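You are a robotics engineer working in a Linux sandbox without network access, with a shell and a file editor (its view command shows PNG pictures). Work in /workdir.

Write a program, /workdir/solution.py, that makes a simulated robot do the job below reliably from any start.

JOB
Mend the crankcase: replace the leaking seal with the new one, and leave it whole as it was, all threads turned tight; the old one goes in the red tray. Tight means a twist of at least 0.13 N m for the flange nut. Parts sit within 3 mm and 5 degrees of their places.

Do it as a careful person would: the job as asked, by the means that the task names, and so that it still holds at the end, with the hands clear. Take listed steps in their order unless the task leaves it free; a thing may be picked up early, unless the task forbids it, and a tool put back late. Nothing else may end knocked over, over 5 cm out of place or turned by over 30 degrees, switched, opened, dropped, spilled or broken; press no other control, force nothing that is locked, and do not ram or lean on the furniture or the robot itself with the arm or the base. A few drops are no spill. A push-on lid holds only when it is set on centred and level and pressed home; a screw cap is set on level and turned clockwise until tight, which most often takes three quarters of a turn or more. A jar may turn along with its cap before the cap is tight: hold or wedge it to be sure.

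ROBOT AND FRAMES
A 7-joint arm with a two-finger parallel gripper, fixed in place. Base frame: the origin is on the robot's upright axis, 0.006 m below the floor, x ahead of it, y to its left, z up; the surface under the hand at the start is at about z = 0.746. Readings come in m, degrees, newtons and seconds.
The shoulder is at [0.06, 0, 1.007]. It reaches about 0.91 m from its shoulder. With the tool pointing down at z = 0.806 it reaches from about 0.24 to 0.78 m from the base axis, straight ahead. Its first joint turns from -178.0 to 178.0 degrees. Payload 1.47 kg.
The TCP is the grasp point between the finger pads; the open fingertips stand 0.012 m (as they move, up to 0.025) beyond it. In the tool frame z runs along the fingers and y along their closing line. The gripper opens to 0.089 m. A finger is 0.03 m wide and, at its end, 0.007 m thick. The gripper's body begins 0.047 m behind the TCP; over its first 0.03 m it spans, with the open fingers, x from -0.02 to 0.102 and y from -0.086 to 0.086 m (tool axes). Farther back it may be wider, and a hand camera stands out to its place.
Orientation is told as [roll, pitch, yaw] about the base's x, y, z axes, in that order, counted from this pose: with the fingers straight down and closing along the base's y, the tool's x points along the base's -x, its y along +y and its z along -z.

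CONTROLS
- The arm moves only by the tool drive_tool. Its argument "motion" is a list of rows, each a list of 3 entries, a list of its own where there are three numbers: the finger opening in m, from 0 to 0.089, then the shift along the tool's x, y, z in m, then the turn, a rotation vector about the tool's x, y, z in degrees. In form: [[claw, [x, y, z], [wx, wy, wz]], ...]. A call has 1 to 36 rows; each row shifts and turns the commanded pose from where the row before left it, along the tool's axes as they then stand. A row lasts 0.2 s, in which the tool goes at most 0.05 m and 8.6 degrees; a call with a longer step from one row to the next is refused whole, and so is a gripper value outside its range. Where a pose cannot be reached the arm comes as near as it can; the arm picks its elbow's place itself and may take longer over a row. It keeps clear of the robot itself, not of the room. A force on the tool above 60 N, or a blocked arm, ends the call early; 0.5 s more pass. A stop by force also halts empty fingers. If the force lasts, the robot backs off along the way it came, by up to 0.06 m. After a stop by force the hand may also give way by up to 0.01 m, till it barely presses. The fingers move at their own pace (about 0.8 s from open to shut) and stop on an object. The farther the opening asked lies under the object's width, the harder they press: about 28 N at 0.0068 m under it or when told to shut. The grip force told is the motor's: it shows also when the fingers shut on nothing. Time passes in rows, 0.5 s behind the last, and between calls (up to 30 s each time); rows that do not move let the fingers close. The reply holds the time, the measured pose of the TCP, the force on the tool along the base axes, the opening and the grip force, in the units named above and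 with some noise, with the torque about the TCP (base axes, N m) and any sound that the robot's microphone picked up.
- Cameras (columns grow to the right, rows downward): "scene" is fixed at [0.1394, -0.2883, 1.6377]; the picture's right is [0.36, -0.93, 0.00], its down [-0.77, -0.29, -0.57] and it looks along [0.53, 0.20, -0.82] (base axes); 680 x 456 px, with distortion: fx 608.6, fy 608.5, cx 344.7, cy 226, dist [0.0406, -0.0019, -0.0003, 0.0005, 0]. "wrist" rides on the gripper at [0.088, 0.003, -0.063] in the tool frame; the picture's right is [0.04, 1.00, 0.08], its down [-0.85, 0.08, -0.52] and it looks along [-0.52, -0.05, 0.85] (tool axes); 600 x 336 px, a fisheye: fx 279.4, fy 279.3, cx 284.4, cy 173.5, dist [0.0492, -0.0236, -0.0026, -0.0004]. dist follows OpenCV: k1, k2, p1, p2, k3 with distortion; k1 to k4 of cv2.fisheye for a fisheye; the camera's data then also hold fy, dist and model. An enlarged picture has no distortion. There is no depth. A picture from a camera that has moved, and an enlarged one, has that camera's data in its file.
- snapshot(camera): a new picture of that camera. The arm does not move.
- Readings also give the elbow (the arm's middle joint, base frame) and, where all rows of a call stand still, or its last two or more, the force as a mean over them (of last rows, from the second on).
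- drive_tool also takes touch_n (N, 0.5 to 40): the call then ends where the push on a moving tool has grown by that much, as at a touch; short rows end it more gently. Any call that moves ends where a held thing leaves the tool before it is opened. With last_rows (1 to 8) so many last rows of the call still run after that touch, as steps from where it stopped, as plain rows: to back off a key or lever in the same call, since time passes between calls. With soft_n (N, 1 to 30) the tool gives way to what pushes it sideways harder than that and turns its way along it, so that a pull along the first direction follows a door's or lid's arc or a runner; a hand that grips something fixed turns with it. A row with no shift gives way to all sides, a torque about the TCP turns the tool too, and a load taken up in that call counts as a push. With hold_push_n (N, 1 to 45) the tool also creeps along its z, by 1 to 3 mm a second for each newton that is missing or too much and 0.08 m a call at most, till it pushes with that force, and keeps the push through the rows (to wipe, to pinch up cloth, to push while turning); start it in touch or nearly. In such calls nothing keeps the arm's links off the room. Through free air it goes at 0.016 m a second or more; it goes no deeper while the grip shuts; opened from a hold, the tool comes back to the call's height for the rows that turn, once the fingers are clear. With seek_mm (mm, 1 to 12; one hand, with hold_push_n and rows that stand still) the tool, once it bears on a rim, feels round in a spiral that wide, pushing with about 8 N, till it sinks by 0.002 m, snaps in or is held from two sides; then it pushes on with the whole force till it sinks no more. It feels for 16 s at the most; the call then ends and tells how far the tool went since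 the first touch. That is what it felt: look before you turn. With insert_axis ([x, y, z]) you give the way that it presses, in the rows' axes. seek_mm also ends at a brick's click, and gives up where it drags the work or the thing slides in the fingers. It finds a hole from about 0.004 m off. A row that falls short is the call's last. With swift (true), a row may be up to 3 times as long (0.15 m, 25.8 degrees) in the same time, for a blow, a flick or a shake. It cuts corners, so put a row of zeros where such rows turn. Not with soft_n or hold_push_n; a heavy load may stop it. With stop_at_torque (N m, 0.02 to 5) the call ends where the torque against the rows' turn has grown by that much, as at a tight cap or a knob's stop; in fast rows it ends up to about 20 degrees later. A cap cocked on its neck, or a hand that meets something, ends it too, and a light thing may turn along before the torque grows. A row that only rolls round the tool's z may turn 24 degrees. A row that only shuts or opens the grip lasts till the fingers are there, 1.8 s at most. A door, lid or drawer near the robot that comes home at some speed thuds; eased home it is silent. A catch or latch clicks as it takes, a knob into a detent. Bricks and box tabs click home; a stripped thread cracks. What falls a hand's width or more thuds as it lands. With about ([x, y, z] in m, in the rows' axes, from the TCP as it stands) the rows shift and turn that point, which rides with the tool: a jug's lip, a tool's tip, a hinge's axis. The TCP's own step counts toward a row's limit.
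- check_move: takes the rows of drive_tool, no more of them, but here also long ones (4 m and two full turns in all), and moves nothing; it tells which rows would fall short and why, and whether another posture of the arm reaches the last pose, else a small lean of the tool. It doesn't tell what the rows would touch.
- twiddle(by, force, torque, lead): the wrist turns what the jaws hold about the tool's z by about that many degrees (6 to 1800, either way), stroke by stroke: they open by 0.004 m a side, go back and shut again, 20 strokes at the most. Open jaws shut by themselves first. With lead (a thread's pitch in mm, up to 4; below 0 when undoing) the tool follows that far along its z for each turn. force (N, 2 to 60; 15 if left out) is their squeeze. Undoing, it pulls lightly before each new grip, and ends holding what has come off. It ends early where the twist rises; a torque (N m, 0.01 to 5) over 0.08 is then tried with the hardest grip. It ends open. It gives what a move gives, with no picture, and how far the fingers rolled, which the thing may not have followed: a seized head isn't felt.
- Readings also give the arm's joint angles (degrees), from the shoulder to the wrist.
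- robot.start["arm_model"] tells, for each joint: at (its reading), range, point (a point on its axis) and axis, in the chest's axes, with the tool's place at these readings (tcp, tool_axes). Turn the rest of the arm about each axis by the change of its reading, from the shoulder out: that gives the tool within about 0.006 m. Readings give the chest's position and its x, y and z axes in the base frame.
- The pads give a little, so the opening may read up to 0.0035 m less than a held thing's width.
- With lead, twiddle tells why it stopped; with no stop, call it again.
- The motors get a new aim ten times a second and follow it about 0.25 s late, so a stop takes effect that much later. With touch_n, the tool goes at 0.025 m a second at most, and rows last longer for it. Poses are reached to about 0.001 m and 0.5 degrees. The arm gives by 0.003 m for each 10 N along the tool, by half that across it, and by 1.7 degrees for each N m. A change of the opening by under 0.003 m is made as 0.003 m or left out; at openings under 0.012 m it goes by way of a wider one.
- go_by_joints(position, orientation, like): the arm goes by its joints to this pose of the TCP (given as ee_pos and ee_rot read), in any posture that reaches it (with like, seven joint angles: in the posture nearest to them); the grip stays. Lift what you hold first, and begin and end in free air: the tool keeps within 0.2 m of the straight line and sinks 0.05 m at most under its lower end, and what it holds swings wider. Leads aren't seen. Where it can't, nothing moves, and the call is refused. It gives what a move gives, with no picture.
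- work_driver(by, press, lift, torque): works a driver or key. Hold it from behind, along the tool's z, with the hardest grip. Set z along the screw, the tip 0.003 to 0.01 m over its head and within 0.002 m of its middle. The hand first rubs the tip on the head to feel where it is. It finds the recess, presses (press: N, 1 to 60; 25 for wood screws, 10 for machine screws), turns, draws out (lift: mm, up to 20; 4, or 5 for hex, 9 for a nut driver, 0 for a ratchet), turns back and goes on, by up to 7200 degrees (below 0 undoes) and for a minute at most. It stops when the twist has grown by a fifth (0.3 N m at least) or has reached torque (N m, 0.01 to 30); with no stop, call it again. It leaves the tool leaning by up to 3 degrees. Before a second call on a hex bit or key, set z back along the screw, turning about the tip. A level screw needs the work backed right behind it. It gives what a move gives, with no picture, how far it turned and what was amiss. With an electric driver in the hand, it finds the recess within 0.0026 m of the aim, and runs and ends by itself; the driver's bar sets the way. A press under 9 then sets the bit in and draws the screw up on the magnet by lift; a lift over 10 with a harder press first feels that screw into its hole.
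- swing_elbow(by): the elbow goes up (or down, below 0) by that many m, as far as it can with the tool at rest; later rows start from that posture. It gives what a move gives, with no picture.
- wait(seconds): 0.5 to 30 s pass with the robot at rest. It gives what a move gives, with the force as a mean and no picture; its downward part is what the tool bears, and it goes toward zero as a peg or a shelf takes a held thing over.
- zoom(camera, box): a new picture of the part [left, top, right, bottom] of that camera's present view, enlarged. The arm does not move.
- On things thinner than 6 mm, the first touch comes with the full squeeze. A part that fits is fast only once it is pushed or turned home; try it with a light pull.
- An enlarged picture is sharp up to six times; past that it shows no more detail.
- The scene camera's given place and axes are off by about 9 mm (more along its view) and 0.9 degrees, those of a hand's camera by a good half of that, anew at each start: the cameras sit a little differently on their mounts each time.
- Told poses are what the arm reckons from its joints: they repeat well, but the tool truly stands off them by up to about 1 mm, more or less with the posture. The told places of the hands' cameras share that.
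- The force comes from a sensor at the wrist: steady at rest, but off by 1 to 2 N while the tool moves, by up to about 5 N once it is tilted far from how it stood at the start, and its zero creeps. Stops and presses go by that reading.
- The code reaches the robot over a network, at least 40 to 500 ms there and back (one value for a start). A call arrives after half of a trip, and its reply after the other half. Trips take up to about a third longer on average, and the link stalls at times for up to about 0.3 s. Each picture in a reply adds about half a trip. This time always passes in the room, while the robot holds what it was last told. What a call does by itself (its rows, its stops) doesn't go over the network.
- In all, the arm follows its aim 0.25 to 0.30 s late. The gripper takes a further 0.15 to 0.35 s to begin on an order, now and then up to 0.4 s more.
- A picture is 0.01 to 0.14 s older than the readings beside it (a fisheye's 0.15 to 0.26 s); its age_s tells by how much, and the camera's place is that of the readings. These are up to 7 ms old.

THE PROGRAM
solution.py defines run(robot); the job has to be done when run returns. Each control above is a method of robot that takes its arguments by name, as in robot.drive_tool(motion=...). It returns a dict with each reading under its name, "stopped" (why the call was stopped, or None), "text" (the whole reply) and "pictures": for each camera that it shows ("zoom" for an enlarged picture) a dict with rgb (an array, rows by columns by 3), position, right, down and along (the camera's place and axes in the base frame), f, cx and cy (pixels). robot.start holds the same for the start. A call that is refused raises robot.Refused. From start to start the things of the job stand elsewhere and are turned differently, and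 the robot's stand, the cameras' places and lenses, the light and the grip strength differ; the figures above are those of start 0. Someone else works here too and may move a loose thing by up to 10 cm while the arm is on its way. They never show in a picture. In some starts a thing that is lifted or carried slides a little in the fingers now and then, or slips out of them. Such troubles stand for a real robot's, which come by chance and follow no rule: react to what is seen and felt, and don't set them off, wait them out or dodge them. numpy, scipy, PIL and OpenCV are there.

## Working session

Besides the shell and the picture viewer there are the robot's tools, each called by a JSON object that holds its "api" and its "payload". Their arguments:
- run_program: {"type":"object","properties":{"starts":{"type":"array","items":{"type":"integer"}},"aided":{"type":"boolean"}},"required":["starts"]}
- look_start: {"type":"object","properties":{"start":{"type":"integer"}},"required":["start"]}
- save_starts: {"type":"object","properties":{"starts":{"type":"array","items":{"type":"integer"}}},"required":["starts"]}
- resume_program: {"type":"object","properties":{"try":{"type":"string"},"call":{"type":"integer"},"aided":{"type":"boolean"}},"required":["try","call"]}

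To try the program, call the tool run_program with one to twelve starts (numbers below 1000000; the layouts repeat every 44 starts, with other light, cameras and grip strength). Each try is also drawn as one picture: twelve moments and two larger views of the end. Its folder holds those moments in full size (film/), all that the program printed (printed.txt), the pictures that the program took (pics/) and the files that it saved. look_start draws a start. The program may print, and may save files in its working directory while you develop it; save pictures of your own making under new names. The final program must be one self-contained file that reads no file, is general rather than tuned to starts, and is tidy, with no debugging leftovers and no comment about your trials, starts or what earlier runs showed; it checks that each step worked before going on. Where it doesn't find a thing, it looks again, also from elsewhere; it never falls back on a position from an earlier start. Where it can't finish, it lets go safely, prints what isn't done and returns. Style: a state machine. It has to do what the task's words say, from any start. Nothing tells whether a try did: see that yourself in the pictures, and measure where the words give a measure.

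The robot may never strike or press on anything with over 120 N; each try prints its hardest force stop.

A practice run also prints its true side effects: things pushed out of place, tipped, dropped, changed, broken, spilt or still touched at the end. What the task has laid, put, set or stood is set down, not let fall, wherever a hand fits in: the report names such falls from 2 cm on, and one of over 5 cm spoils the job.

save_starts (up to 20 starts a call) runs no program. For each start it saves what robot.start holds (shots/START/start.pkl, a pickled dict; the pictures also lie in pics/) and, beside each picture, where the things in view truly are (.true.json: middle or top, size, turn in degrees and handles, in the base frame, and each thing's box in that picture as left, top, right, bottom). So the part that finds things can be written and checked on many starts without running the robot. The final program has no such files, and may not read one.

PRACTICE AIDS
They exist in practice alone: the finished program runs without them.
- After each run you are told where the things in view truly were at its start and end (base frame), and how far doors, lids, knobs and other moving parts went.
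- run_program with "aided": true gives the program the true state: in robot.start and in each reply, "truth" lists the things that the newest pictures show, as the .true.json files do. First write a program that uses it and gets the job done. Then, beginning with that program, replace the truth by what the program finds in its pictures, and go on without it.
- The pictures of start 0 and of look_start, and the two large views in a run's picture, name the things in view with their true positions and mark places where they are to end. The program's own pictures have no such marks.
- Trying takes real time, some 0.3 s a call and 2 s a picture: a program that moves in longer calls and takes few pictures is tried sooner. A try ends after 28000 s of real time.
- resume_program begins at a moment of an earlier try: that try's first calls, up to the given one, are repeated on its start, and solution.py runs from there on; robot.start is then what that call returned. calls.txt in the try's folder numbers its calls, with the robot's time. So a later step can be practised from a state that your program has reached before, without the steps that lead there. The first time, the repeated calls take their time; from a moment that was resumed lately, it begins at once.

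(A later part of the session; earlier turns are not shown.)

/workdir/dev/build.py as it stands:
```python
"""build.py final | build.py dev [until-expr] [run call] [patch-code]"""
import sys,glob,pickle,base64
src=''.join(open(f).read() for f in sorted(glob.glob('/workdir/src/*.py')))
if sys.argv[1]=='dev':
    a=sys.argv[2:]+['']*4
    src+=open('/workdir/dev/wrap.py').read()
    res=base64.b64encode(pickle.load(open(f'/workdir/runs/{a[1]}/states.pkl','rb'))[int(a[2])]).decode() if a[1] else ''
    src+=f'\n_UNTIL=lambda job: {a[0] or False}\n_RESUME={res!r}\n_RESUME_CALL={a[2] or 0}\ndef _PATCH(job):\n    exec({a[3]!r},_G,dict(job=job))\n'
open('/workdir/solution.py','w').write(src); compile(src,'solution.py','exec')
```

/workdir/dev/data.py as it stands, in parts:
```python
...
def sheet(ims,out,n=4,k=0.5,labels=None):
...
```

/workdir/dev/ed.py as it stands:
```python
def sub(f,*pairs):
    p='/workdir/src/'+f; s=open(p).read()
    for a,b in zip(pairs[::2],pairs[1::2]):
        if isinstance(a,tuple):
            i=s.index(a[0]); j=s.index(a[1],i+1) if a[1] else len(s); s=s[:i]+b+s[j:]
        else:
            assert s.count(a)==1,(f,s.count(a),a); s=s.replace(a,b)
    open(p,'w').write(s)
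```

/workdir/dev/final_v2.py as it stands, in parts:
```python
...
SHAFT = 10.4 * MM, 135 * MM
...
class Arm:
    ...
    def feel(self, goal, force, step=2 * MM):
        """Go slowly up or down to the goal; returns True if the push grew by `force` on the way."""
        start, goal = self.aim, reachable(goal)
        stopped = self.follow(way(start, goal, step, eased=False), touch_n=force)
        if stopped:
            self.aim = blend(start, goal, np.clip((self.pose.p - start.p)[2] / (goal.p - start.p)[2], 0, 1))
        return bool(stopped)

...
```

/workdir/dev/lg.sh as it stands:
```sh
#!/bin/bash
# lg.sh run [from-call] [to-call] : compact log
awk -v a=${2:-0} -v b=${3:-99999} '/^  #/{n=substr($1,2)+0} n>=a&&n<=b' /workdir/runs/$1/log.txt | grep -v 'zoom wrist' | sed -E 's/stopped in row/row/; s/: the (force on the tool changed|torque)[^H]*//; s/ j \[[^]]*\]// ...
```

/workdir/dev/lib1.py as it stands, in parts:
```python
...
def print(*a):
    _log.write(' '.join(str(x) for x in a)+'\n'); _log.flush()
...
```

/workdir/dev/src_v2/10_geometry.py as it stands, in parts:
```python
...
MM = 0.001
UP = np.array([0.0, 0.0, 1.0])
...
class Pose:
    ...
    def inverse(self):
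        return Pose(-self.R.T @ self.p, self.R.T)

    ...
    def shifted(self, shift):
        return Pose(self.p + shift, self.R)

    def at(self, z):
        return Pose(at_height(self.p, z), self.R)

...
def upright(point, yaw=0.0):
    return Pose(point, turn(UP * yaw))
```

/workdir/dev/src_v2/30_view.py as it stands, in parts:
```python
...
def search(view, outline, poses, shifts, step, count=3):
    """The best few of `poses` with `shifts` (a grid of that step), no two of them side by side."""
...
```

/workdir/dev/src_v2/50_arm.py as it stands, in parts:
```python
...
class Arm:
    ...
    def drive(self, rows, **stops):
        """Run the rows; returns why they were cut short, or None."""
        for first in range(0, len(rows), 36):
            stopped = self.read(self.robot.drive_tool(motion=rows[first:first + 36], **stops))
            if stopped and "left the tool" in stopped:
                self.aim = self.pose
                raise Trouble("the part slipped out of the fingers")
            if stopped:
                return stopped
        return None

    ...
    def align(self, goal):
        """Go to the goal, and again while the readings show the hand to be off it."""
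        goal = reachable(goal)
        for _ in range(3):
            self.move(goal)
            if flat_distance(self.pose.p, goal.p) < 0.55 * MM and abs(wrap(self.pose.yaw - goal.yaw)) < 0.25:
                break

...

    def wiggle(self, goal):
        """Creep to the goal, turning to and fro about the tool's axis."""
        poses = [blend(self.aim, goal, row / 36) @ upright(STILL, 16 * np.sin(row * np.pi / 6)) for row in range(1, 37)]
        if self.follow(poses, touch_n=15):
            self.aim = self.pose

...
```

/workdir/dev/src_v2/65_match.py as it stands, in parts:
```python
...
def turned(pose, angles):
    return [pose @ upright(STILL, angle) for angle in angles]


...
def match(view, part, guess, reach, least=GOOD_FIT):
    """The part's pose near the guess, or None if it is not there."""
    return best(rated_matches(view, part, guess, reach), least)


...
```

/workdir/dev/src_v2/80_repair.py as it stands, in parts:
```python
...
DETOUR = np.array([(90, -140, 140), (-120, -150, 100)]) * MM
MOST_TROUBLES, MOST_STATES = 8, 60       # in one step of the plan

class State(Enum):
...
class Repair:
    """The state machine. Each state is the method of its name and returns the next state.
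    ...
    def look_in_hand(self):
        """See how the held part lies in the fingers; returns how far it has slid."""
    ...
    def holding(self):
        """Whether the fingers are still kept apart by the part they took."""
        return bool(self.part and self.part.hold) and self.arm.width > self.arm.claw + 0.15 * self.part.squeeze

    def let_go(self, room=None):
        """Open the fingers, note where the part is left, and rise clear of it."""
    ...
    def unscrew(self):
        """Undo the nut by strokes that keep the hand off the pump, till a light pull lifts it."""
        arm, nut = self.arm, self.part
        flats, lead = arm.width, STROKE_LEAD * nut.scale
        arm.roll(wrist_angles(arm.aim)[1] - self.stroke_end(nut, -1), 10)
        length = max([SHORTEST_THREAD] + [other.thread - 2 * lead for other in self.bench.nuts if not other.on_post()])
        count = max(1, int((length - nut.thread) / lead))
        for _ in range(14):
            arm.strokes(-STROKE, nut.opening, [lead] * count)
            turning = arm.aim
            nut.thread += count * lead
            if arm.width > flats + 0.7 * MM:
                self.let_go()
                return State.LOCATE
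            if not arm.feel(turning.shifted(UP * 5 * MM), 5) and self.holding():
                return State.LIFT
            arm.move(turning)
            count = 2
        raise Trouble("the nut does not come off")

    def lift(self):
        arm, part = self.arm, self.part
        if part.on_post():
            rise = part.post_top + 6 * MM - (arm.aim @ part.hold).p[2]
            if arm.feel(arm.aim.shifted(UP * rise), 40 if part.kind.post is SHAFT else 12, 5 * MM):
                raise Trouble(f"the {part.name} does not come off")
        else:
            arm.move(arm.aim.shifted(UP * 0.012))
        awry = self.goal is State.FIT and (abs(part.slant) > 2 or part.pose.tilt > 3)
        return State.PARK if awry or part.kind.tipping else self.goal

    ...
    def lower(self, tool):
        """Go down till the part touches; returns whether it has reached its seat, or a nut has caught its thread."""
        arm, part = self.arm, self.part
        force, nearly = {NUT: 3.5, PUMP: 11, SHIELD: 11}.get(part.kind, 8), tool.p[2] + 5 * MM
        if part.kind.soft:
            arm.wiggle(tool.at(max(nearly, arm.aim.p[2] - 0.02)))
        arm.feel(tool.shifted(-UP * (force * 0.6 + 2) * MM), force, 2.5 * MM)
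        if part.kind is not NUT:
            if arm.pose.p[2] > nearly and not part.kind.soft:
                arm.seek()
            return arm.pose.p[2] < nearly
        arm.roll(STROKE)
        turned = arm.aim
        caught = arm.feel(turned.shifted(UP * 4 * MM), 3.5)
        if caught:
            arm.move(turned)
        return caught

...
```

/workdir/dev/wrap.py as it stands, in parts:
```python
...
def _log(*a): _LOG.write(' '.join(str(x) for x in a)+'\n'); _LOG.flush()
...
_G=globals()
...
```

View /workdir/runs/038_start163/film.png

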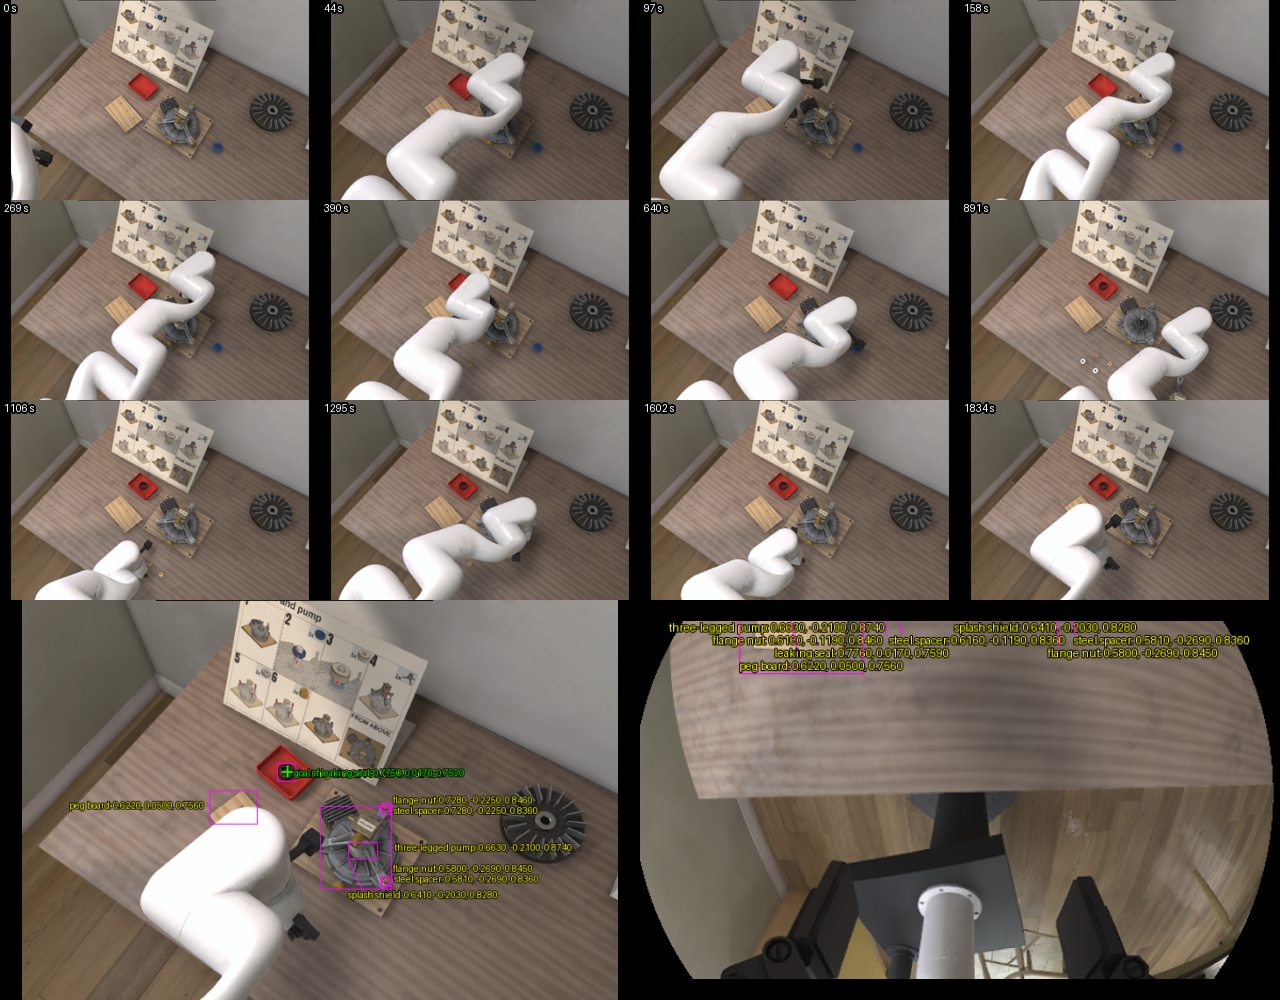

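```bash
cd /workdir/dev && cat > fin.py <<'E'
"""fin.py seal NNN | fin.py seq run from to : pictures of unlogged runs"""
import sys,glob; sys.path.insert(0,'/workdir/dev')
from data import *
def files(run):
    ns=[int(l.split()[0]) for l in open(run+'/calls.txt') if l.split()[-1] in('zoom','snapshot')]
    fs=sorted(glob.glob(run+'/pics/*.png'),key=lambda f:int(f.split('/')[-1].split('_')[0]))
    return dict(zip(ns,fs[len(fs)-len(ns):]))
def load(f,s): return cv2.resize(cv2.imread(f)[...,::-1],(s,s),interpolation=cv2.INTER_AREA)
ims=[];lb=[]
if sys.argv[1]=='seal':
    for run in sorted(glob.glob(f'/workdir/runs/{sys.argv[2]}_*')):
        F=files(run); blue=[n for n,f in F.items() if 'zoom' in f and ((im:=load(f,60).astype(int))[...,2]>1.5*im[...,0]+10).mean()>0.05]
        ims.append(load(F[blue[-1]],220)); lb.append(f'{run[-3:]} #{blue[0]}-{blue[-1]}')
    sheet(ims,'/workdir/view/seal.png',6,1,lb)
else:
    for n,f in files('/workdir/runs/'+sys.argv[2]).items():
        if int(sys.argv[3])<=n<=int(sys.argv[4]): ims.append(load(f,110)); lb.append(str(n))
    sheet(ims,f'/workdir/view/{sys.argv[5]}.png',14,1,lb)
E
python3 fin.py seal 038; python3 fin.py seq 038_start163 45 400 a
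```

```text
(no output)
```

View /workdir/view/seal.png

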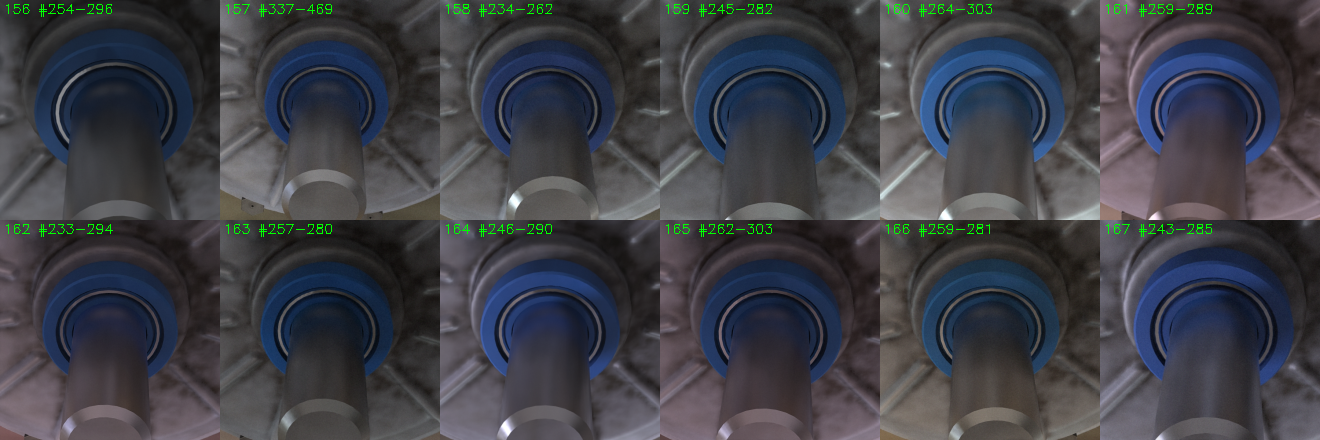

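View /workdir/view/a.png

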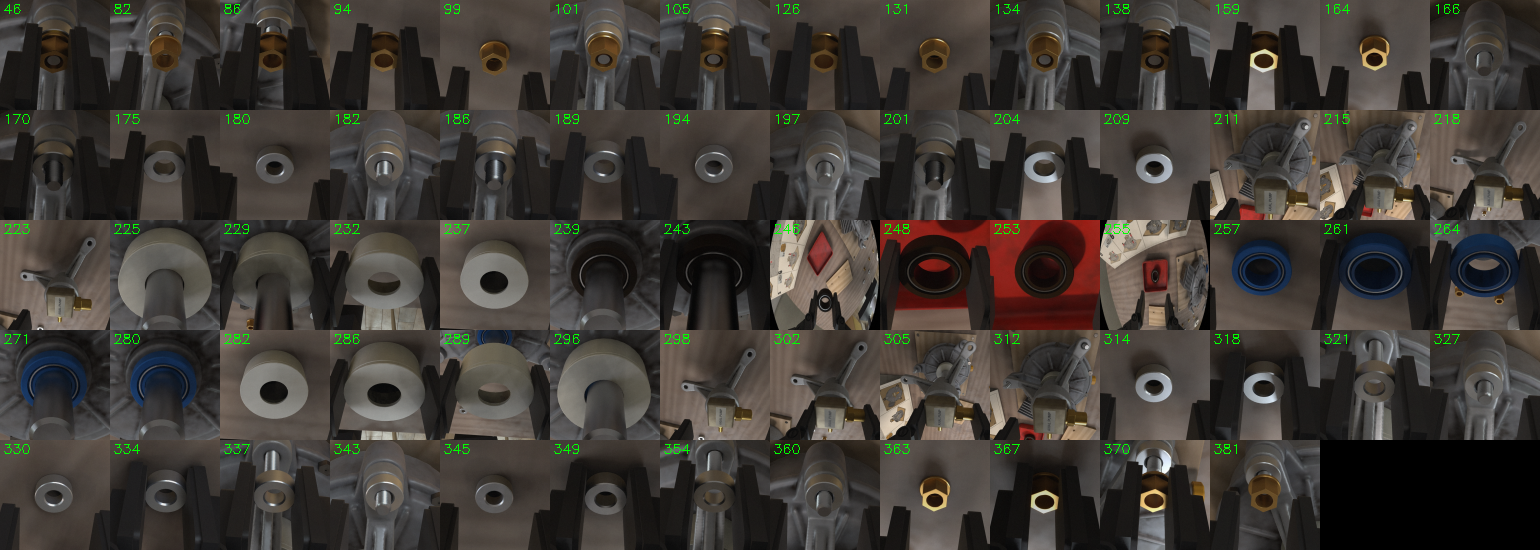

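```bash
cd /workdir && sed -n 70,84p runs/038_start163/calls.txt | tr '\n' ';' | sed 's/drive_tool/d/g'; (cd dev; python3 fin.py seq 038_start157 225 470 a); python3 dev/build.py dev "job.goal is State.FIT and job.part.proper is SHIELD"
```

```text
70 272.2 s d;71 278.9 s d;72 280.5 s d;73 281.8 s d;74 288.8 s d;75 290.2 s d;76 291.1 s d;77 293.5 s d;78 295.1 s d;79 296.6 s d;80 297.9 s d;81 300.4 s d;82 300.6 s zoom;83 303.4 s d;84 304.9 s d;
```

{"api": "run_program", "payload": {"starts": [157,163], "aided": true}}

```text
start 157: the program ran to its end; ended at 1019 s after 310 calls; force stops 0; side effects: none; picture: runs/039_start157/film.png
truly, at the start (base frame, m): splash shield middle [0.553, -0.079, 0.825], turned -90.0 degrees; three-legged pump middle [0.575, -0.079, 0.871], turned -90.0 degrees; steel spacer middle [0.642, -0.078, 0.834], turned -90.0 degrees; steel spacer middle [0.509, -0.002, 0.834], turned -90.0 degrees; steel spacer middle [0.509, -0.155, 0.834], turned -90.0 degrees; new seal middle [0.726, -0.133, 0.753], turned 3.0 degrees; flange nut middle [0.642, -0.078, 0.843], turned -90.0 degrees; flange nut middle [0.509, -0.002, 0.843], turned -90.0 degrees; flange nut middle [0.509, -0.155, 0.843], turned -90.0 degrees; red tray top [0.628, 0.168, 0.75], turned -89.0 degrees; peg board middle [0.461, 0.162, 0.753], turned -87.0 degrees
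truly, at the end (base frame, m): 
trouble 247 LIFT the part slipped out of the fingers
Trying again: the part slipped out of the fingers.
trouble 258 LIFT the part slipped out of the fingers
Trying again: the part slipped out of the fingers.

start 163: the program ran to its end; ended at 931 s after 269 calls; force stops 0; side effects: none; picture: runs/039_start163/film.png
truly, at the start (base frame, m): splash shield middle [0.641, -0.204, 0.828], turned -103.0 degrees; three-legged pump middle [0.663, -0.209, 0.874], turned -103.0 degrees; steel spacer middle [0.728, -0.225, 0.836], turned -103.0 degrees; steel spacer middle [0.616, -0.119, 0.836], turned -103.0 degrees; steel spacer middle [0.58, -0.269, 0.836], turned -103.0 degrees; new seal middle [0.613, -0.376, 0.755], turned -80.0 degrees; flange nut middle [0.728, -0.225, 0.846], turned -103.0 degrees; flange nut middle [0.616, -0.119, 0.846], turned -103.0 degrees; flange nut middle [0.58, -0.269, 0.846], turned -103.0 degrees; red tray top [0.775, 0.017, 0.752], turned -113.0 degrees
truly, at the end (base frame, m): splash shield middle [0.474, 0.027, 0.76], turned -90.0 degrees; three-legged pump middle [0.424, -0.417, 0.801], turned -90.0 degrees; steel spacer middle [0.408, -0.099, 0.752], turned -105.0 degrees; steel spacer middle [0.382, -0.158, 0.752], turned -90.0 degrees; new seal middle [0.641, -0.204, 0.83], turned -92.0 degrees; flange nut middle [0.459, -0.136, 0.754], turned 164.0 degrees; flange nut middle [0.433, -0.194, 0.754], turned 167.0 degrees; leaking seal middle [0.777, 0.015, 0.759], turned -120.0 degrees; red tray top [0.775, 0.017, 0.752], turned -113.0 degrees; peg board middle [0.622, 0.05, 0.756], turned -119.0 degrees; red tray middle [0.775, 0.017, 0.759], turned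 -113.0 degrees; leaflet middle [0.956, 0.003, 0.884], turned -103.0 degrees; engine flywheel middle [0.842, -0.551, 0.769], turned -158.0 degrees
```

```bash
cd /workdir && cp dev/final_v2.py solution.py && python3 dev/sum.py 039 30 | cut -c1-170
```

```text
039_start157 calls 310 states 82 end [LOCATE splash shield FIT] T [] ps low m:spacer=0.64@183 m:seal=0.64@246
      #247 [LIFT leaking seal DISCARD] the part slipped out of the fingers
      #249 SEARCH leaking seal DISCARD
      #258 [LIFT leaking seal DISCARD] the part slipped out of the fingers
      #260 SEARCH leaking seal DISCARD
039_start163 calls 269 states 70 end [LOCATE splash shield FIT] T [] ps low m:spacer=0.67@190 m:seal=0.65@232
      #237 slid DISCARD leaking seal DISCARD [0.02, 0.02, 0.82] [-0.3, -0.2, -0.0]
```

View /workdir/view/a.png

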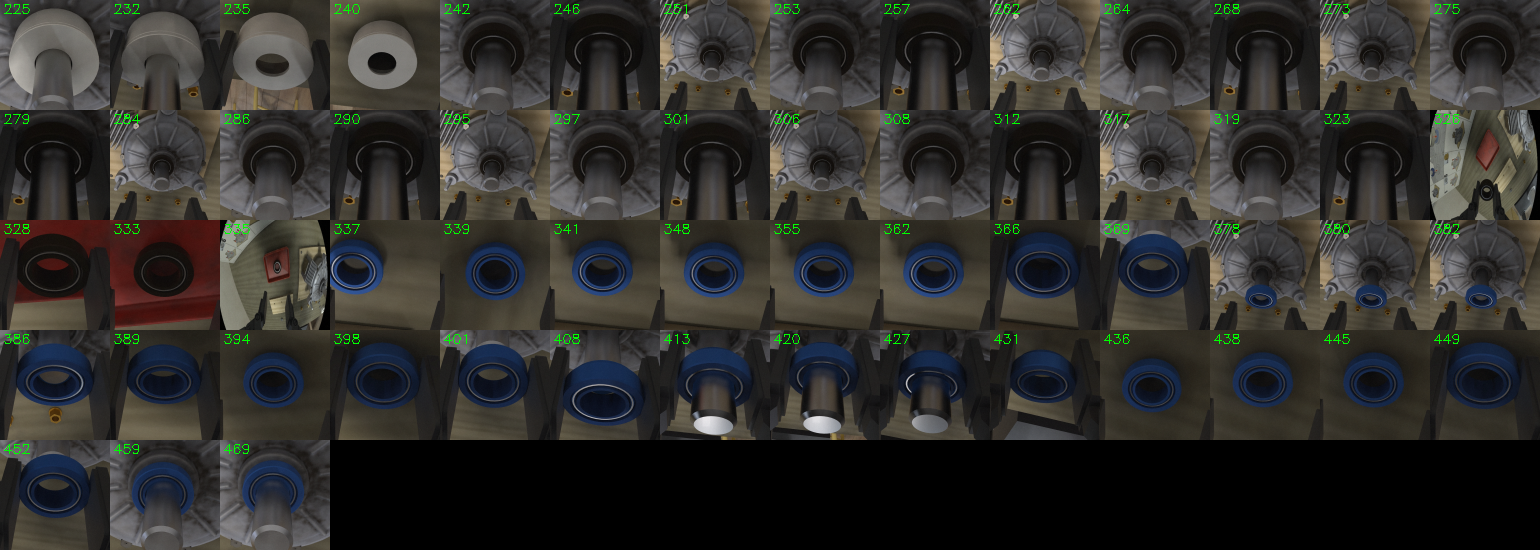

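```bash
cd /workdir && dev/lg.sh 039_start157 243 271 | grep -E "^ #(244|245|247|255|256|258|266|267|269|270)" | cut -c1-170; echo; for r in runs/035_* runs/033_*; do awk '/^STATE GRIP leaking/{f=1} f&&/^  #.*drive/{p=q;q=$0} /^STATE (DISCARD|RECOVER) leaking/{if(f){print p "|" q; exit}}' $r/log.txt | sed -E 's/^.* w ([0-9.]+ [0-9.]+) j.*\|.* w ([0-9.]+ [0-9.]+) j \[[^]]*\] *(STOP)?.*/\1>\2\3/'; done | tr '\n' ';'
cat > solution.py <<'E'
def run(robot):
    print({k: robot.start.get(k) for k in ("ee_pos", "contact_force", "width", "gripper_force", "stopped")})
E
```

```text
 #244 t880 14 {'touch': 7} [554.1,-78.6,849.8] [0.1,-0.1,-180.0] F [-0.2,0.0,0.1] T 0.03 w 52.5 0.0
 #245 t883 2 [554.3,-78.3,849.1] [-0.1,0.1,-179.9] F [0.1,-0.1,0.4] T 0.02 w 39.7 27.6
 #247 t887 14 {'touch': 40} [554.2,-78.3,918.6] [0.0,0.2,-179.9] F [-0.3,0.2,0.4] T 0.01 w 28.8 0.1 STOP row 14: the held thing left the tool; the commanded pose is now t
 #255 t900 13 {'touch': 7} [554.8,-78.1,852.3] [-0.1,0.1,-179.9] F [-0.2,-0.3,0.1] T 0.02 w 51.7 0.1
 #256 t902 2 [554.9,-78.1,852.5] [0.0,0.1,-179.9] F [-0.4,-0.2,0.6] T 0.02 w 39.7 27.6
 #258 t904 13 {'touch': 40} [554.5,-78.0,881.3] [-0.2,0.0,-180.0] F [-0.6,-0.1,0.5] T 0.02 w 27.9 0.1 STOP row 6: the held thing left the tool; the commanded pose is now 
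 #266 t916 13 {'touch': 7} [554.4,-78.3,851.6] [0.2,-0.2,-180.0] F [-0.4,0.2,0.6] T 0.02 w 52.1 0.0
 #267 t918 2 [554.3,-78.3,851.6] [0.2,-0.2,-180.0] F [-0.5,0.3,0.3] T 0.02 w 39.7 28.0
 #269 t922 14 {'touch': 40} [554.8,-78.2,917.7] [0.2,-0.2,-180.0] F [-0.4,-0.2,0.2] T 0.02 w 39.7 27.3
 #270 t926 15 [628.3,169.5,945.1] [0.3,0.1,126.9] F [-0.4,0.0,0.3] T 0.02 w 39.7 28.1

40.0 22.5>40.0 22.4;38.7 27.9>38.7 27.5;38.1 22.0>29.2 0.1STOP;39.6 22.6>30.8 0.0STOP;40.9 27.8>40.9 28.2;38.8 22.0>38.8 22.5;38.4 27.4>38.4 27.5;38.7 27.6>38.7 26.8;40.7 27.3>40.7 27.3;38.1 27.2>38.1 27.6;37.6 27.1>37.6 27.6;39.2 27.6>39.2 27.5;38.4 27.4>38.4 27.5;38.0 24.5>38.0 24.5;39.6 27.4>39.6 27.8;40.8 27.3>40.8 27.0;40.0 22.7>40.0 22.5;38.1 27.6>38.1 27.4;40.0 28.0>40.0 27.5;
```

{"api": "resume_program", "payload": {"try": "038_start163", "call": 74}}

```text
start 163: the program ran to its end; ended at 289 s after 0 calls; force stops 0; side effects: sc nut0 is still touched; sc nut0 was turned back after it was tightened; picture: runs/040_start163/film.png
truly, at the start (base frame, m): splash shield middle [0.641, -0.204, 0.828], turned -103.0 degrees; three-legged pump middle [0.663, -0.209, 0.874], turned -103.0 degrees; steel spacer middle [0.728, -0.225, 0.836], turned -103.0 degrees; steel spacer middle [0.616, -0.119, 0.836], turned -103.0 degrees; steel spacer middle [0.58, -0.269, 0.836], turned -103.0 degrees; new seal middle [0.613, -0.376, 0.755], turned -80.0 degrees; flange nut middle [0.728, -0.225, 0.846], turned -103.0 degrees; flange nut middle [0.616, -0.119, 0.846], turned -103.0 degrees; flange nut middle [0.58, -0.269, 0.846], turned -103.0 degrees; red tray top [0.775, 0.017, 0.752], turned -113.0 degrees
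truly, at the end (base frame, m): splash shield middle [0.641, -0.204, 0.828], turned -103.0 degrees; three-legged pump middle [0.663, -0.209, 0.874], turned -103.0 degrees; steel spacer middle [0.728, -0.225, 0.836], turned -103.0 degrees; steel spacer middle [0.616, -0.119, 0.836], turned -103.0 degrees; steel spacer middle [0.58, -0.269, 0.836], turned -103.0 degrees; new seal middle [0.613, -0.376, 0.755], turned -80.0 degrees; flange nut middle [0.728, -0.225, 0.854], turned 47.0 degrees; flange nut middle [0.616, -0.119, 0.846], turned -103.0 degrees; flange nut middle [0.58, -0.269, 0.846], turned -103.0 degrees; red tray top [0.775, 0.017, 0.752], turned -113.0 degrees; red tray middle [0.775, 0.017, 0.759], turned -113.0 degrees; peg board middle [0.622, 0.05, 0.756], turned -119.0 degrees; leaflet middle [0.956, 0.003, 0.884], turned -103.0 degrees; engine flywheel middle [0.842, -0.551, 0.769], turned -158.0 degrees
{'ee_pos': [0.7289, -0.2236, 0.8768], 'contact_force': [2.8, -0.1, -0.4], 'width': 0.0125, 'gripper_force': 28.4, 'stopped': None}
```

{"api": "resume_program", "payload": {"try": "038_start163", "call": 75}}

```text
start 163: the program ran to its end; ended at 290 s after 0 calls; force stops 0; side effects: sc nut0 is still touched; sc nut0 was turned back after it was tightened; picture: runs/041_start163/film.png
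truly, at the start (base frame, m): splash shield middle [0.641, -0.204, 0.828], turned -103.0 degrees; three-legged pump middle [0.663, -0.209, 0.874], turned -103.0 degrees; steel spacer middle [0.728, -0.225, 0.836], turned -103.0 degrees; steel spacer middle [0.616, -0.119, 0.836], turned -103.0 degrees; steel spacer middle [0.58, -0.269, 0.836], turned -103.0 degrees; new seal middle [0.613, -0.376, 0.755], turned -80.0 degrees; flange nut middle [0.728, -0.225, 0.846], turned -103.0 degrees; flange nut middle [0.616, -0.119, 0.846], turned -103.0 degrees; flange nut middle [0.58, -0.269, 0.846], turned -103.0 degrees; red tray top [0.775, 0.017, 0.752], turned -113.0 degrees
truly, at the end (base frame, m): splash shield middle [0.641, -0.204, 0.828], turned -103.0 degrees; three-legged pump middle [0.663, -0.209, 0.874], turned -103.0 degrees; steel spacer middle [0.728, -0.225, 0.836], turned -103.0 degrees; steel spacer middle [0.616, -0.119, 0.836], turned -103.0 degrees; steel spacer middle [0.58, -0.269, 0.836], turned -103.0 degrees; new seal middle [0.613, -0.376, 0.755], turned -80.0 degrees; flange nut middle [0.728, -0.225, 0.854], turned 47.0 degrees; flange nut middle [0.616, -0.119, 0.846], turned -103.0 degrees; flange nut middle [0.58, -0.269, 0.846], turned -103.0 degrees; red tray top [0.775, 0.017, 0.752], turned -113.0 degrees; red tray middle [0.775, 0.017, 0.759], turned -113.0 degrees; peg board middle [0.622, 0.05, 0.756], turned -119.0 degrees; leaflet middle [0.956, 0.003, 0.884], turned -103.0 degrees; engine flywheel middle [0.842, -0.551, 0.769], turned -158.0 degrees
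{'ee_pos': [0.729, -0.2236, 0.8768], 'contact_force': [2.9, 1.3, -4.8], 'width': 0.0125, 'gripper_force': 28.4, 'stopped': None}
```

{"api": "resume_program", "payload": {"try": "038_start163", "call": 76}}

```text
start 163: the program ran to its end; ended at 291 s after 0 calls; force stops 0; side effects: sc nut0 is still touched; sc nut0 was turned back after it was tightened; picture: runs/042_start163/film.png
truly, at the start (base frame, m): splash shield middle [0.641, -0.204, 0.828], turned -103.0 degrees; three-legged pump middle [0.663, -0.209, 0.874], turned -103.0 degrees; steel spacer middle [0.728, -0.225, 0.836], turned -103.0 degrees; steel spacer middle [0.616, -0.119, 0.836], turned -103.0 degrees; steel spacer middle [0.58, -0.269, 0.836], turned -103.0 degrees; new seal middle [0.613, -0.376, 0.755], turned -80.0 degrees; flange nut middle [0.728, -0.225, 0.846], turned -103.0 degrees; flange nut middle [0.616, -0.119, 0.846], turned -103.0 degrees; flange nut middle [0.58, -0.269, 0.846], turned -103.0 degrees; red tray top [0.775, 0.017, 0.752], turned -113.0 degrees
truly, at the end (base frame, m): splash shield middle [0.641, -0.204, 0.828], turned -103.0 degrees; three-legged pump middle [0.663, -0.209, 0.874], turned -103.0 degrees; steel spacer middle [0.728, -0.225, 0.836], turned -103.0 degrees; steel spacer middle [0.616, -0.119, 0.836], turned -103.0 degrees; steel spacer middle [0.58, -0.269, 0.836], turned -103.0 degrees; new seal middle [0.613, -0.376, 0.755], turned -80.0 degrees; flange nut middle [0.728, -0.225, 0.854], turned 47.0 degrees; flange nut middle [0.616, -0.119, 0.846], turned -103.0 degrees; flange nut middle [0.58, -0.269, 0.846], turned -103.0 degrees; red tray top [0.775, 0.017, 0.752], turned -113.0 degrees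; red tray middle [0.775, 0.017, 0.759], turned -113.0 degrees; peg board middle [0.622, 0.05, 0.756], turned -119.0 degrees; leaflet middle [0.956, 0.003, 0.884], turned -103.0 degrees; engine flywheel middle [0.842, -0.551, 0.769], turned -158.0 degrees
{'ee_pos': [0.729, -0.2236, 0.8768], 'contact_force': [4.4, 0.8, -7.2], 'width': 0.0125, 'gripper_force': 28.4, 'stopped': None}
```

```bash
cd /workdir && cp dev/final_v2.py solution.py
```

```text
(no output)
```

```bash
cd /workdir
cat > solution.py <<'E'
def run(robot):
    print([l[:400] for l in robot.start["text"].splitlines() if not l.startswith(("chest", "elbow"))], list(robot.start))
E
```

```text
(no output)
```

{"api": "resume_program", "payload": {"try": "038_start163", "call": 76}}

```text
start 163: the program ran to its end; ended at 291 s after 0 calls; force stops 0; side effects: sc nut0 is still touched; sc nut0 was turned back after it was tightened; picture: runs/043_start163/film.png
truly, at the start (base frame, m): splash shield middle [0.641, -0.204, 0.828], turned -103.0 degrees; three-legged pump middle [0.663, -0.209, 0.874], turned -103.0 degrees; steel spacer middle [0.728, -0.225, 0.836], turned -103.0 degrees; steel spacer middle [0.616, -0.119, 0.836], turned -103.0 degrees; steel spacer middle [0.58, -0.269, 0.836], turned -103.0 degrees; new seal middle [0.613, -0.376, 0.755], turned -80.0 degrees; flange nut middle [0.728, -0.225, 0.846], turned -103.0 degrees; flange nut middle [0.616, -0.119, 0.846], turned -103.0 degrees; flange nut middle [0.58, -0.269, 0.846], turned -103.0 degrees; red tray top [0.775, 0.017, 0.752], turned -113.0 degrees
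truly, at the end (base frame, m): splash shield middle [0.641, -0.204, 0.828], turned -103.0 degrees; three-legged pump middle [0.663, -0.209, 0.874], turned -103.0 degrees; steel spacer middle [0.728, -0.225, 0.836], turned -103.0 degrees; steel spacer middle [0.616, -0.119, 0.836], turned -103.0 degrees; steel spacer middle [0.58, -0.269, 0.836], turned -103.0 degrees; new seal middle [0.613, -0.376, 0.755], turned -80.0 degrees; flange nut middle [0.728, -0.225, 0.854], turned 47.0 degrees; flange nut middle [0.616, -0.119, 0.846], turned -103.0 degrees; flange nut middle [0.58, -0.269, 0.846], turned -103.0 degrees; red tray top [0.775, 0.017, 0.752], turned -113.0 degrees; red tray middle [0.775, 0.017, 0.759], turned -113.0 degrees; peg board middle [0.622, 0.05, 0.756], turned -119.0 degrees; leaflet middle [0.956, 0.003, 0.884], turned -103.0 degrees; engine flywheel middle [0.842, -0.551, 0.769], turned -158.0 degrees
['clock: 291.1', 'ee_pos: [0.729, -0.2236, 0.8768]', 'ee_rot: [-0.1, -0.3, -163.0]', 'contact_force: [4.4, 0.8, -7.2]', 'ft_torque: [-0.05, -0.12, -0.01]', 'width: 0.0125', 'gripper_force: 28.4', 'joint angles: [-17.6, 59.7, -2.2, 40.7, 1.9, 79.9, -36.1]', "joints allow a turn about the tool's z of: [220.0, -150.0]"] ['stopped', 'text', 'clock', 'ee_pos', 'ee_rot', 'contact_force', 'ft_torque', 'width', 'gripper_force', 'joint angles', 'elbow', "joints allow a turn about the tool's z of", 'chest position', 'chest axes', 'pictures', 'arm_model']
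```

```bash
cd /workdir && cp dev/final_v2.py solution.py
```

```text
(no output)
```

```bash
cd /workdir && cat > dev/pulls.py <<'E'
import glob,re,numpy as np,collections
D=collections.defaultdict(list)
for d in glob.glob('runs/029_*')+glob.glob('runs/03[035679]_*'):
    prev=None; st=''
    for l in open(d+'/log.txt'):
        if l.startswith('STATE'): st=' '.join(l.split()[1:3])
        m=re.match(r'  #(\d+) t\d+ drive (\d+) (\{.*\})? ?(\[[^]]*\]) \[[^]]*\] F (\[[^]]*\])',l)
        if not m: continue
        z,f=eval(m[4])[2],eval(m[5])[2]
        if prev and m[3] and 'touch' in m[3] and (st=='UNSCREW nut' or (st=='FIT nut' and int(m[2])<=3 and '3.5' in m[3])):
            r=re.search(r'STOP stopped in row (\d+)',l)
            D[st,'stop%s/%s'%(r[1],m[2]) if r else 'STOP?' if 'STOP' in l else 'free'].append((z-prev[0],f-prev[1]))
        prev=z,f
for k,v in sorted(D.items()):
    v=np.array(v); print(k,len(v),'dz',np.percentile(v[:,0],[0,2,10,50,98,100]).round(1),'dF',np.percentile(v[:,1],[0,10,50,100]).round(1))
E
python3 dev/pulls.py
```

```text
('FIT nut', 'free') 5 dz [2.8 2.9 3.2 4.2 5.3 5.4] dF [-0.7 -0.6 -0.2  2.4]
('FIT nut', 'stop2/3') 1 dz [0. 0. 0. 0. 0. 0.] dF [-0.4 -0.4 -0.4 -0.4]
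('FIT nut', 'stop3/3') 61 dz [0.  0.  0.  0.  0.1 0.1] dF [-2.1 -1.9 -0.4  1.5]
('UNSCREW nut', 'free') 167 dz [3.7 4.  4.4 5.1 5.9 6. ] dF [-3.1 -0.6 -0.2  0.4]
('UNSCREW nut', 'stop3/3') 419 dz [0.  0.  0.  0.  0.1 0.3] dF [-3.5 -2.1 -0.1  0.4]
```

```bash
cd /workdir && python3 - <<'E'
import sys; sys.path.insert(0,'dev')
from ed import sub
sub('50_arm.py','''    def wiggle(self, goal):''','''    def tug(self, rise, force):
        """Pull lightly upward; returns whether the hand has come up freely."""
        low = self.pose.p[2]
        return not self.feel(self.aim.shifted(UP * rise), force) and self.pose.p[2] - low > 1.5 * MM

    def wiggle(self, goal):''')
sub('80_repair.py','if not arm.feel(turning.shifted(UP * 5 * MM), 5) and self.holding():','if arm.tug(5 * MM, 5) and self.holding():',
'caught = arm.feel(turned.shifted(UP * 4 * MM), 3.5)','caught = not arm.tug(4 * MM, 3.5)')
E
for r in 039_start157 035_start138 035_start139 029_start93 026_start75; do echo == $r; awk '/^STATE GRIP leaking/{f=1} /^STATE DISCARD/{exit} f' runs/$r/log.txt | grep -E "match|on_post|'touch': 40" | sed -E 's/ *match leaking seal score \[(.*)\] guess .*-> \(\[[^,]*, [^,]*, ([0-9.]+)\].*foot ([0-9.]+) tilt ([0-9]+).*/m\1 z\2 true\3 t\4;/; s/ *on_post leaking seal (.*) true.*/post \1;/; s/ *(#[0-9]+).* w ([0-9.]+) .*j \[[^]]*\] *(STOP stopped in row ([0-9]+))?[^H]*(HEARD.*)?/PULL\1 w\2 row\4 \5;/' | tr '\n' ' '; echo; done
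```

```text
== 039_start157
    match leaking seal score [0.64] guess [554.1, -78.2, 819.8] -> ([553.8, -78.2, 819.8], 0.1, 0)  (0.1s) PULL#247 w28.8 row14 HEARD pop;     on_post leaking seal [0.84] [1.2, 0.1, 4.0]      match leaking seal score [0.83] guess [555.0, -78.1, 823.8] -> ([554.9, -78.1, 823.8], 0.1, 0)  (0.2s)     match leaking seal score [0.65] guess [554.9, -78.1, 823.8] -> ([555.6, -77.8, 823.8], 0.1, 0)  (0.2s) PULL#258 w27.9 row6 ;     on_post leaking seal [0.87] [0.8, 0.2, 2.5]      match leaking seal score [0.82] guess [554.6, -78.0, 822.3] -> ([554.6, -78.0, 822.3], 0.1, 0)  (0.2s)     match leaking seal score [0.74] guess [554.6, -78.0, 822.3] -> ([555.3, -78.3, 822.3], 0.1, 0)  (0.2s) PULL#269 w39.7 row ; 
== 035_start138
m0.77 z801.3 true0.802 t0; PULL#253 w29.2 row14 HEARD pop; post [0.94] [1.7, 0.7, 2.5]; m0.91 z803.8 true0.803 t0; m0.8 z803.8 true0.803 t0; PULL#264 w38.1 row ; 
== 035_start139
m0.81 z817.9 true0.818 t0; PULL#262 w30.8 row8 HEARD pop; post [0.93] [0.4, -1.1, 1.5]; m0.89 z819.4 true0.819 t0; m0.8 z819.4 true0.819 t0; PULL#273 w39.6 row ; 
== 029_start93
m0.69 z811.4 true0.812 t0; PULL#225 w30.1 row8 HEARD pop; post [0.89] [0.8, -0.4, 2.0]; m0.82 z813.4 true0.813 t0; m0.75 z813.4 true0.813 t0; PULL#236 w38.8 row ; 
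== 026_start75
m0.72 z821.9 true0.823 t0; PULL#228 w31.6 row14 HEARD pop;     match leaking seal score [0.36] guess [640.1, -203.8, 810.3] -> None true [641.0, -204.0] foot 0.87 tilt 6 yaw -101.0 (0.2s) post [0.85] [0.8, -0.7, 49.5]; post [0.85] [0.9, 0.3, 50.0]; m0.62 z871.9 true0.871 t6; PULL#241 w40.0 row ; 
```

```bash
cd /workdir && grep -h "left the tool" runs/037_start151/log.txt runs/037_start148/log.txt | sed -E 's/.* F /F /' | cut -c1-100; grep -h -A3 "^STATE GRIP new seal" runs/033_*/log.txt runs/039_*/log.txt | grep "drive 2 " | sed -E 's/.* w ([0-9.]+ [0-9.]+).*/\1/' | tr '\n' ';'
cat > dev/inject_pull.py <<'E'
_G['_n']=[0]
_lift=Repair.lift
def lift(s,_lift=_lift):
    _n[0]+=1; s.troubles[:]=[]; s.visited[:]=[]; arm,part=s.arm,s.part
    how='wiggle' if _n[0]%2==0 else 'straight'; z=round((part.pose.p-part.seat.p)[2]*1e3)
    try:
        if how=='wiggle': arm.wiggle(arm.aim.shifted(UP*(part.post_top+6*MM-(arm.aim@part.hold).p[2])))
        _lift(s)
    except Trouble as t:
        _log('PULL',how,z,'FAIL'); raise
    _log('PULL',how,z,'ok',round(s.look_in_hand()*1e3,1))
    tool=upright(part.seat.p,(arm.aim@part.hold).yaw)@part.hold.inverse(); arm.align(tool.at(arm.aim.p[2])); s.lower(tool); s.let_go()
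    return State.SEARCH
Repair.lift=lift
E
python3 dev/build.py dev "_n[0]>=16 and job.state is not State.LIFT" 039_start157 257 "$(cat dev/inject_pull.py)"
```

```text
F [-0.1, 0.3, 0.5] T 0.05 w 39.6 11.2 j [2.0, 2.0, 6.0] STOP stopped in row 2: the held thing left t
F [-0.1, 0.2, 0.3] T 0.04 w 47.6 0.1 j [2.0, 2.0, 6.0] STOP stopped in row 2: the held thing left th
F [-0.6, 0.1, 0.3] T -0.02 w 36.5 1.5 j [18.0, -6.0, -35.0] STOP stopped in row 2: the held thing le
37.6 3.2;36.4 2.9;36.4 3.4;38.1 10.0;36.0 2.3;36.0 2.9;46.5 0.0;37.0 3.5;37.6 4.1;37.9 2.6;38.0 4.0;37.5 3.5;36.0 2.1;45.5 1.1;38.0 3.1;37.6 3.4;37.7 2.6;
```

{"api": "resume_program", "payload": {"try": "039_start157", "call": 257}}

```text
start 157: the program ran to its end; ended at 1374 s after 226 calls; force stops 0; side effects: none; picture: runs/044_start157/film.png
truly, at the start (base frame, m): splash shield middle [0.553, -0.079, 0.825], turned -90.0 degrees; three-legged pump middle [0.575, -0.079, 0.871], turned -90.0 degrees; steel spacer middle [0.642, -0.078, 0.834], turned -90.0 degrees; steel spacer middle [0.509, -0.002, 0.834], turned -90.0 degrees; steel spacer middle [0.509, -0.155, 0.834], turned -90.0 degrees; new seal middle [0.726, -0.133, 0.753], turned 3.0 degrees; flange nut middle [0.642, -0.078, 0.843], turned -90.0 degrees; flange nut middle [0.509, -0.002, 0.843], turned -90.0 degrees; flange nut middle [0.509, -0.155, 0.843], turned -90.0 degrees; red tray top [0.628, 0.168, 0.75], turned -89.0 degrees; peg board middle [0.461, 0.162, 0.753], turned -87.0 degrees
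truly, at the end (base frame, m): 
Trying again: the part slipped out of the fingers.
trouble 316 LIFT the part slipped out of the fingers
Trying again: the part slipped out of the fingers.
trouble 343 LIFT the part slipped out of the fingers
Trying again: the part slipped out of the fingers.
trouble 402 LIFT the part slipped out of the fingers
Trying again: the part slipped out of the fingers.
```

```bash
cd /workdir && cp dev/final_v2.py solution.py; grep -h ^PULL runs/044_*/log.txt | tr '\n' ';'
```

```text
PULL straight 4 FAIL;PULL wiggle 0 ok 1.4;PULL straight 54 ok 0.5;PULL wiggle 3 ok 0.6;PULL straight 3 FAIL;PULL wiggle 3 ok 0.3;PULL straight 3 FAIL;PULL wiggle 3 ok 0.3;PULL straight 2 ok 0.3;PULL wiggle 1 ok 0.2;PULL straight 2 FAIL;PULL wiggle 4 ok 0.3;PULL straight 2 ok 1.0;PULL wiggle 2 ok 0.2;PULL straight 0 ok 0.9;PULL wiggle 3 ok 0.3;
```

```bash
cd /workdir && python3 - <<'E'
import sys; sys.path.insert(0,'dev')
from ed import sub
sub('80_repair.py','''    def lift(self):
        arm, part = self.arm, self.part
''','''    def lift(self):
        """Raise the held part clear; a seal that has given trouble is worked up the shaft by turning to and fro."""
        arm, part = self.arm, self.part
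''','''            if arm.feel(arm.aim.shifted(UP * rise), 40 if part.kind.post is SHAFT else 12, 5 * MM):
''','''            clear = arm.aim.shifted(UP * rise)
            if part.kind.soft and self.troubles and rise > 0.025:
                arm.wiggle(clear.shifted(-UP * 3 * MM))
            if arm.feel(clear, 40 if part.kind.post is SHAFT else 12, 5 * MM):
''','MOST_TROUBLES, MOST_STATES = 8, 60       #','MOST_TROUBLES, MOST_STATES = 12, 90      #')
E
python3 dev/build.py final && awk 'length>120' solution.py; cp solution.py dev/final_v3.py; rm -rf dev/src_v3; cp -r src dev/src_v3; diff dev/final_v2.py solution.py | grep -c '^[<>]'
```

```text
17
```

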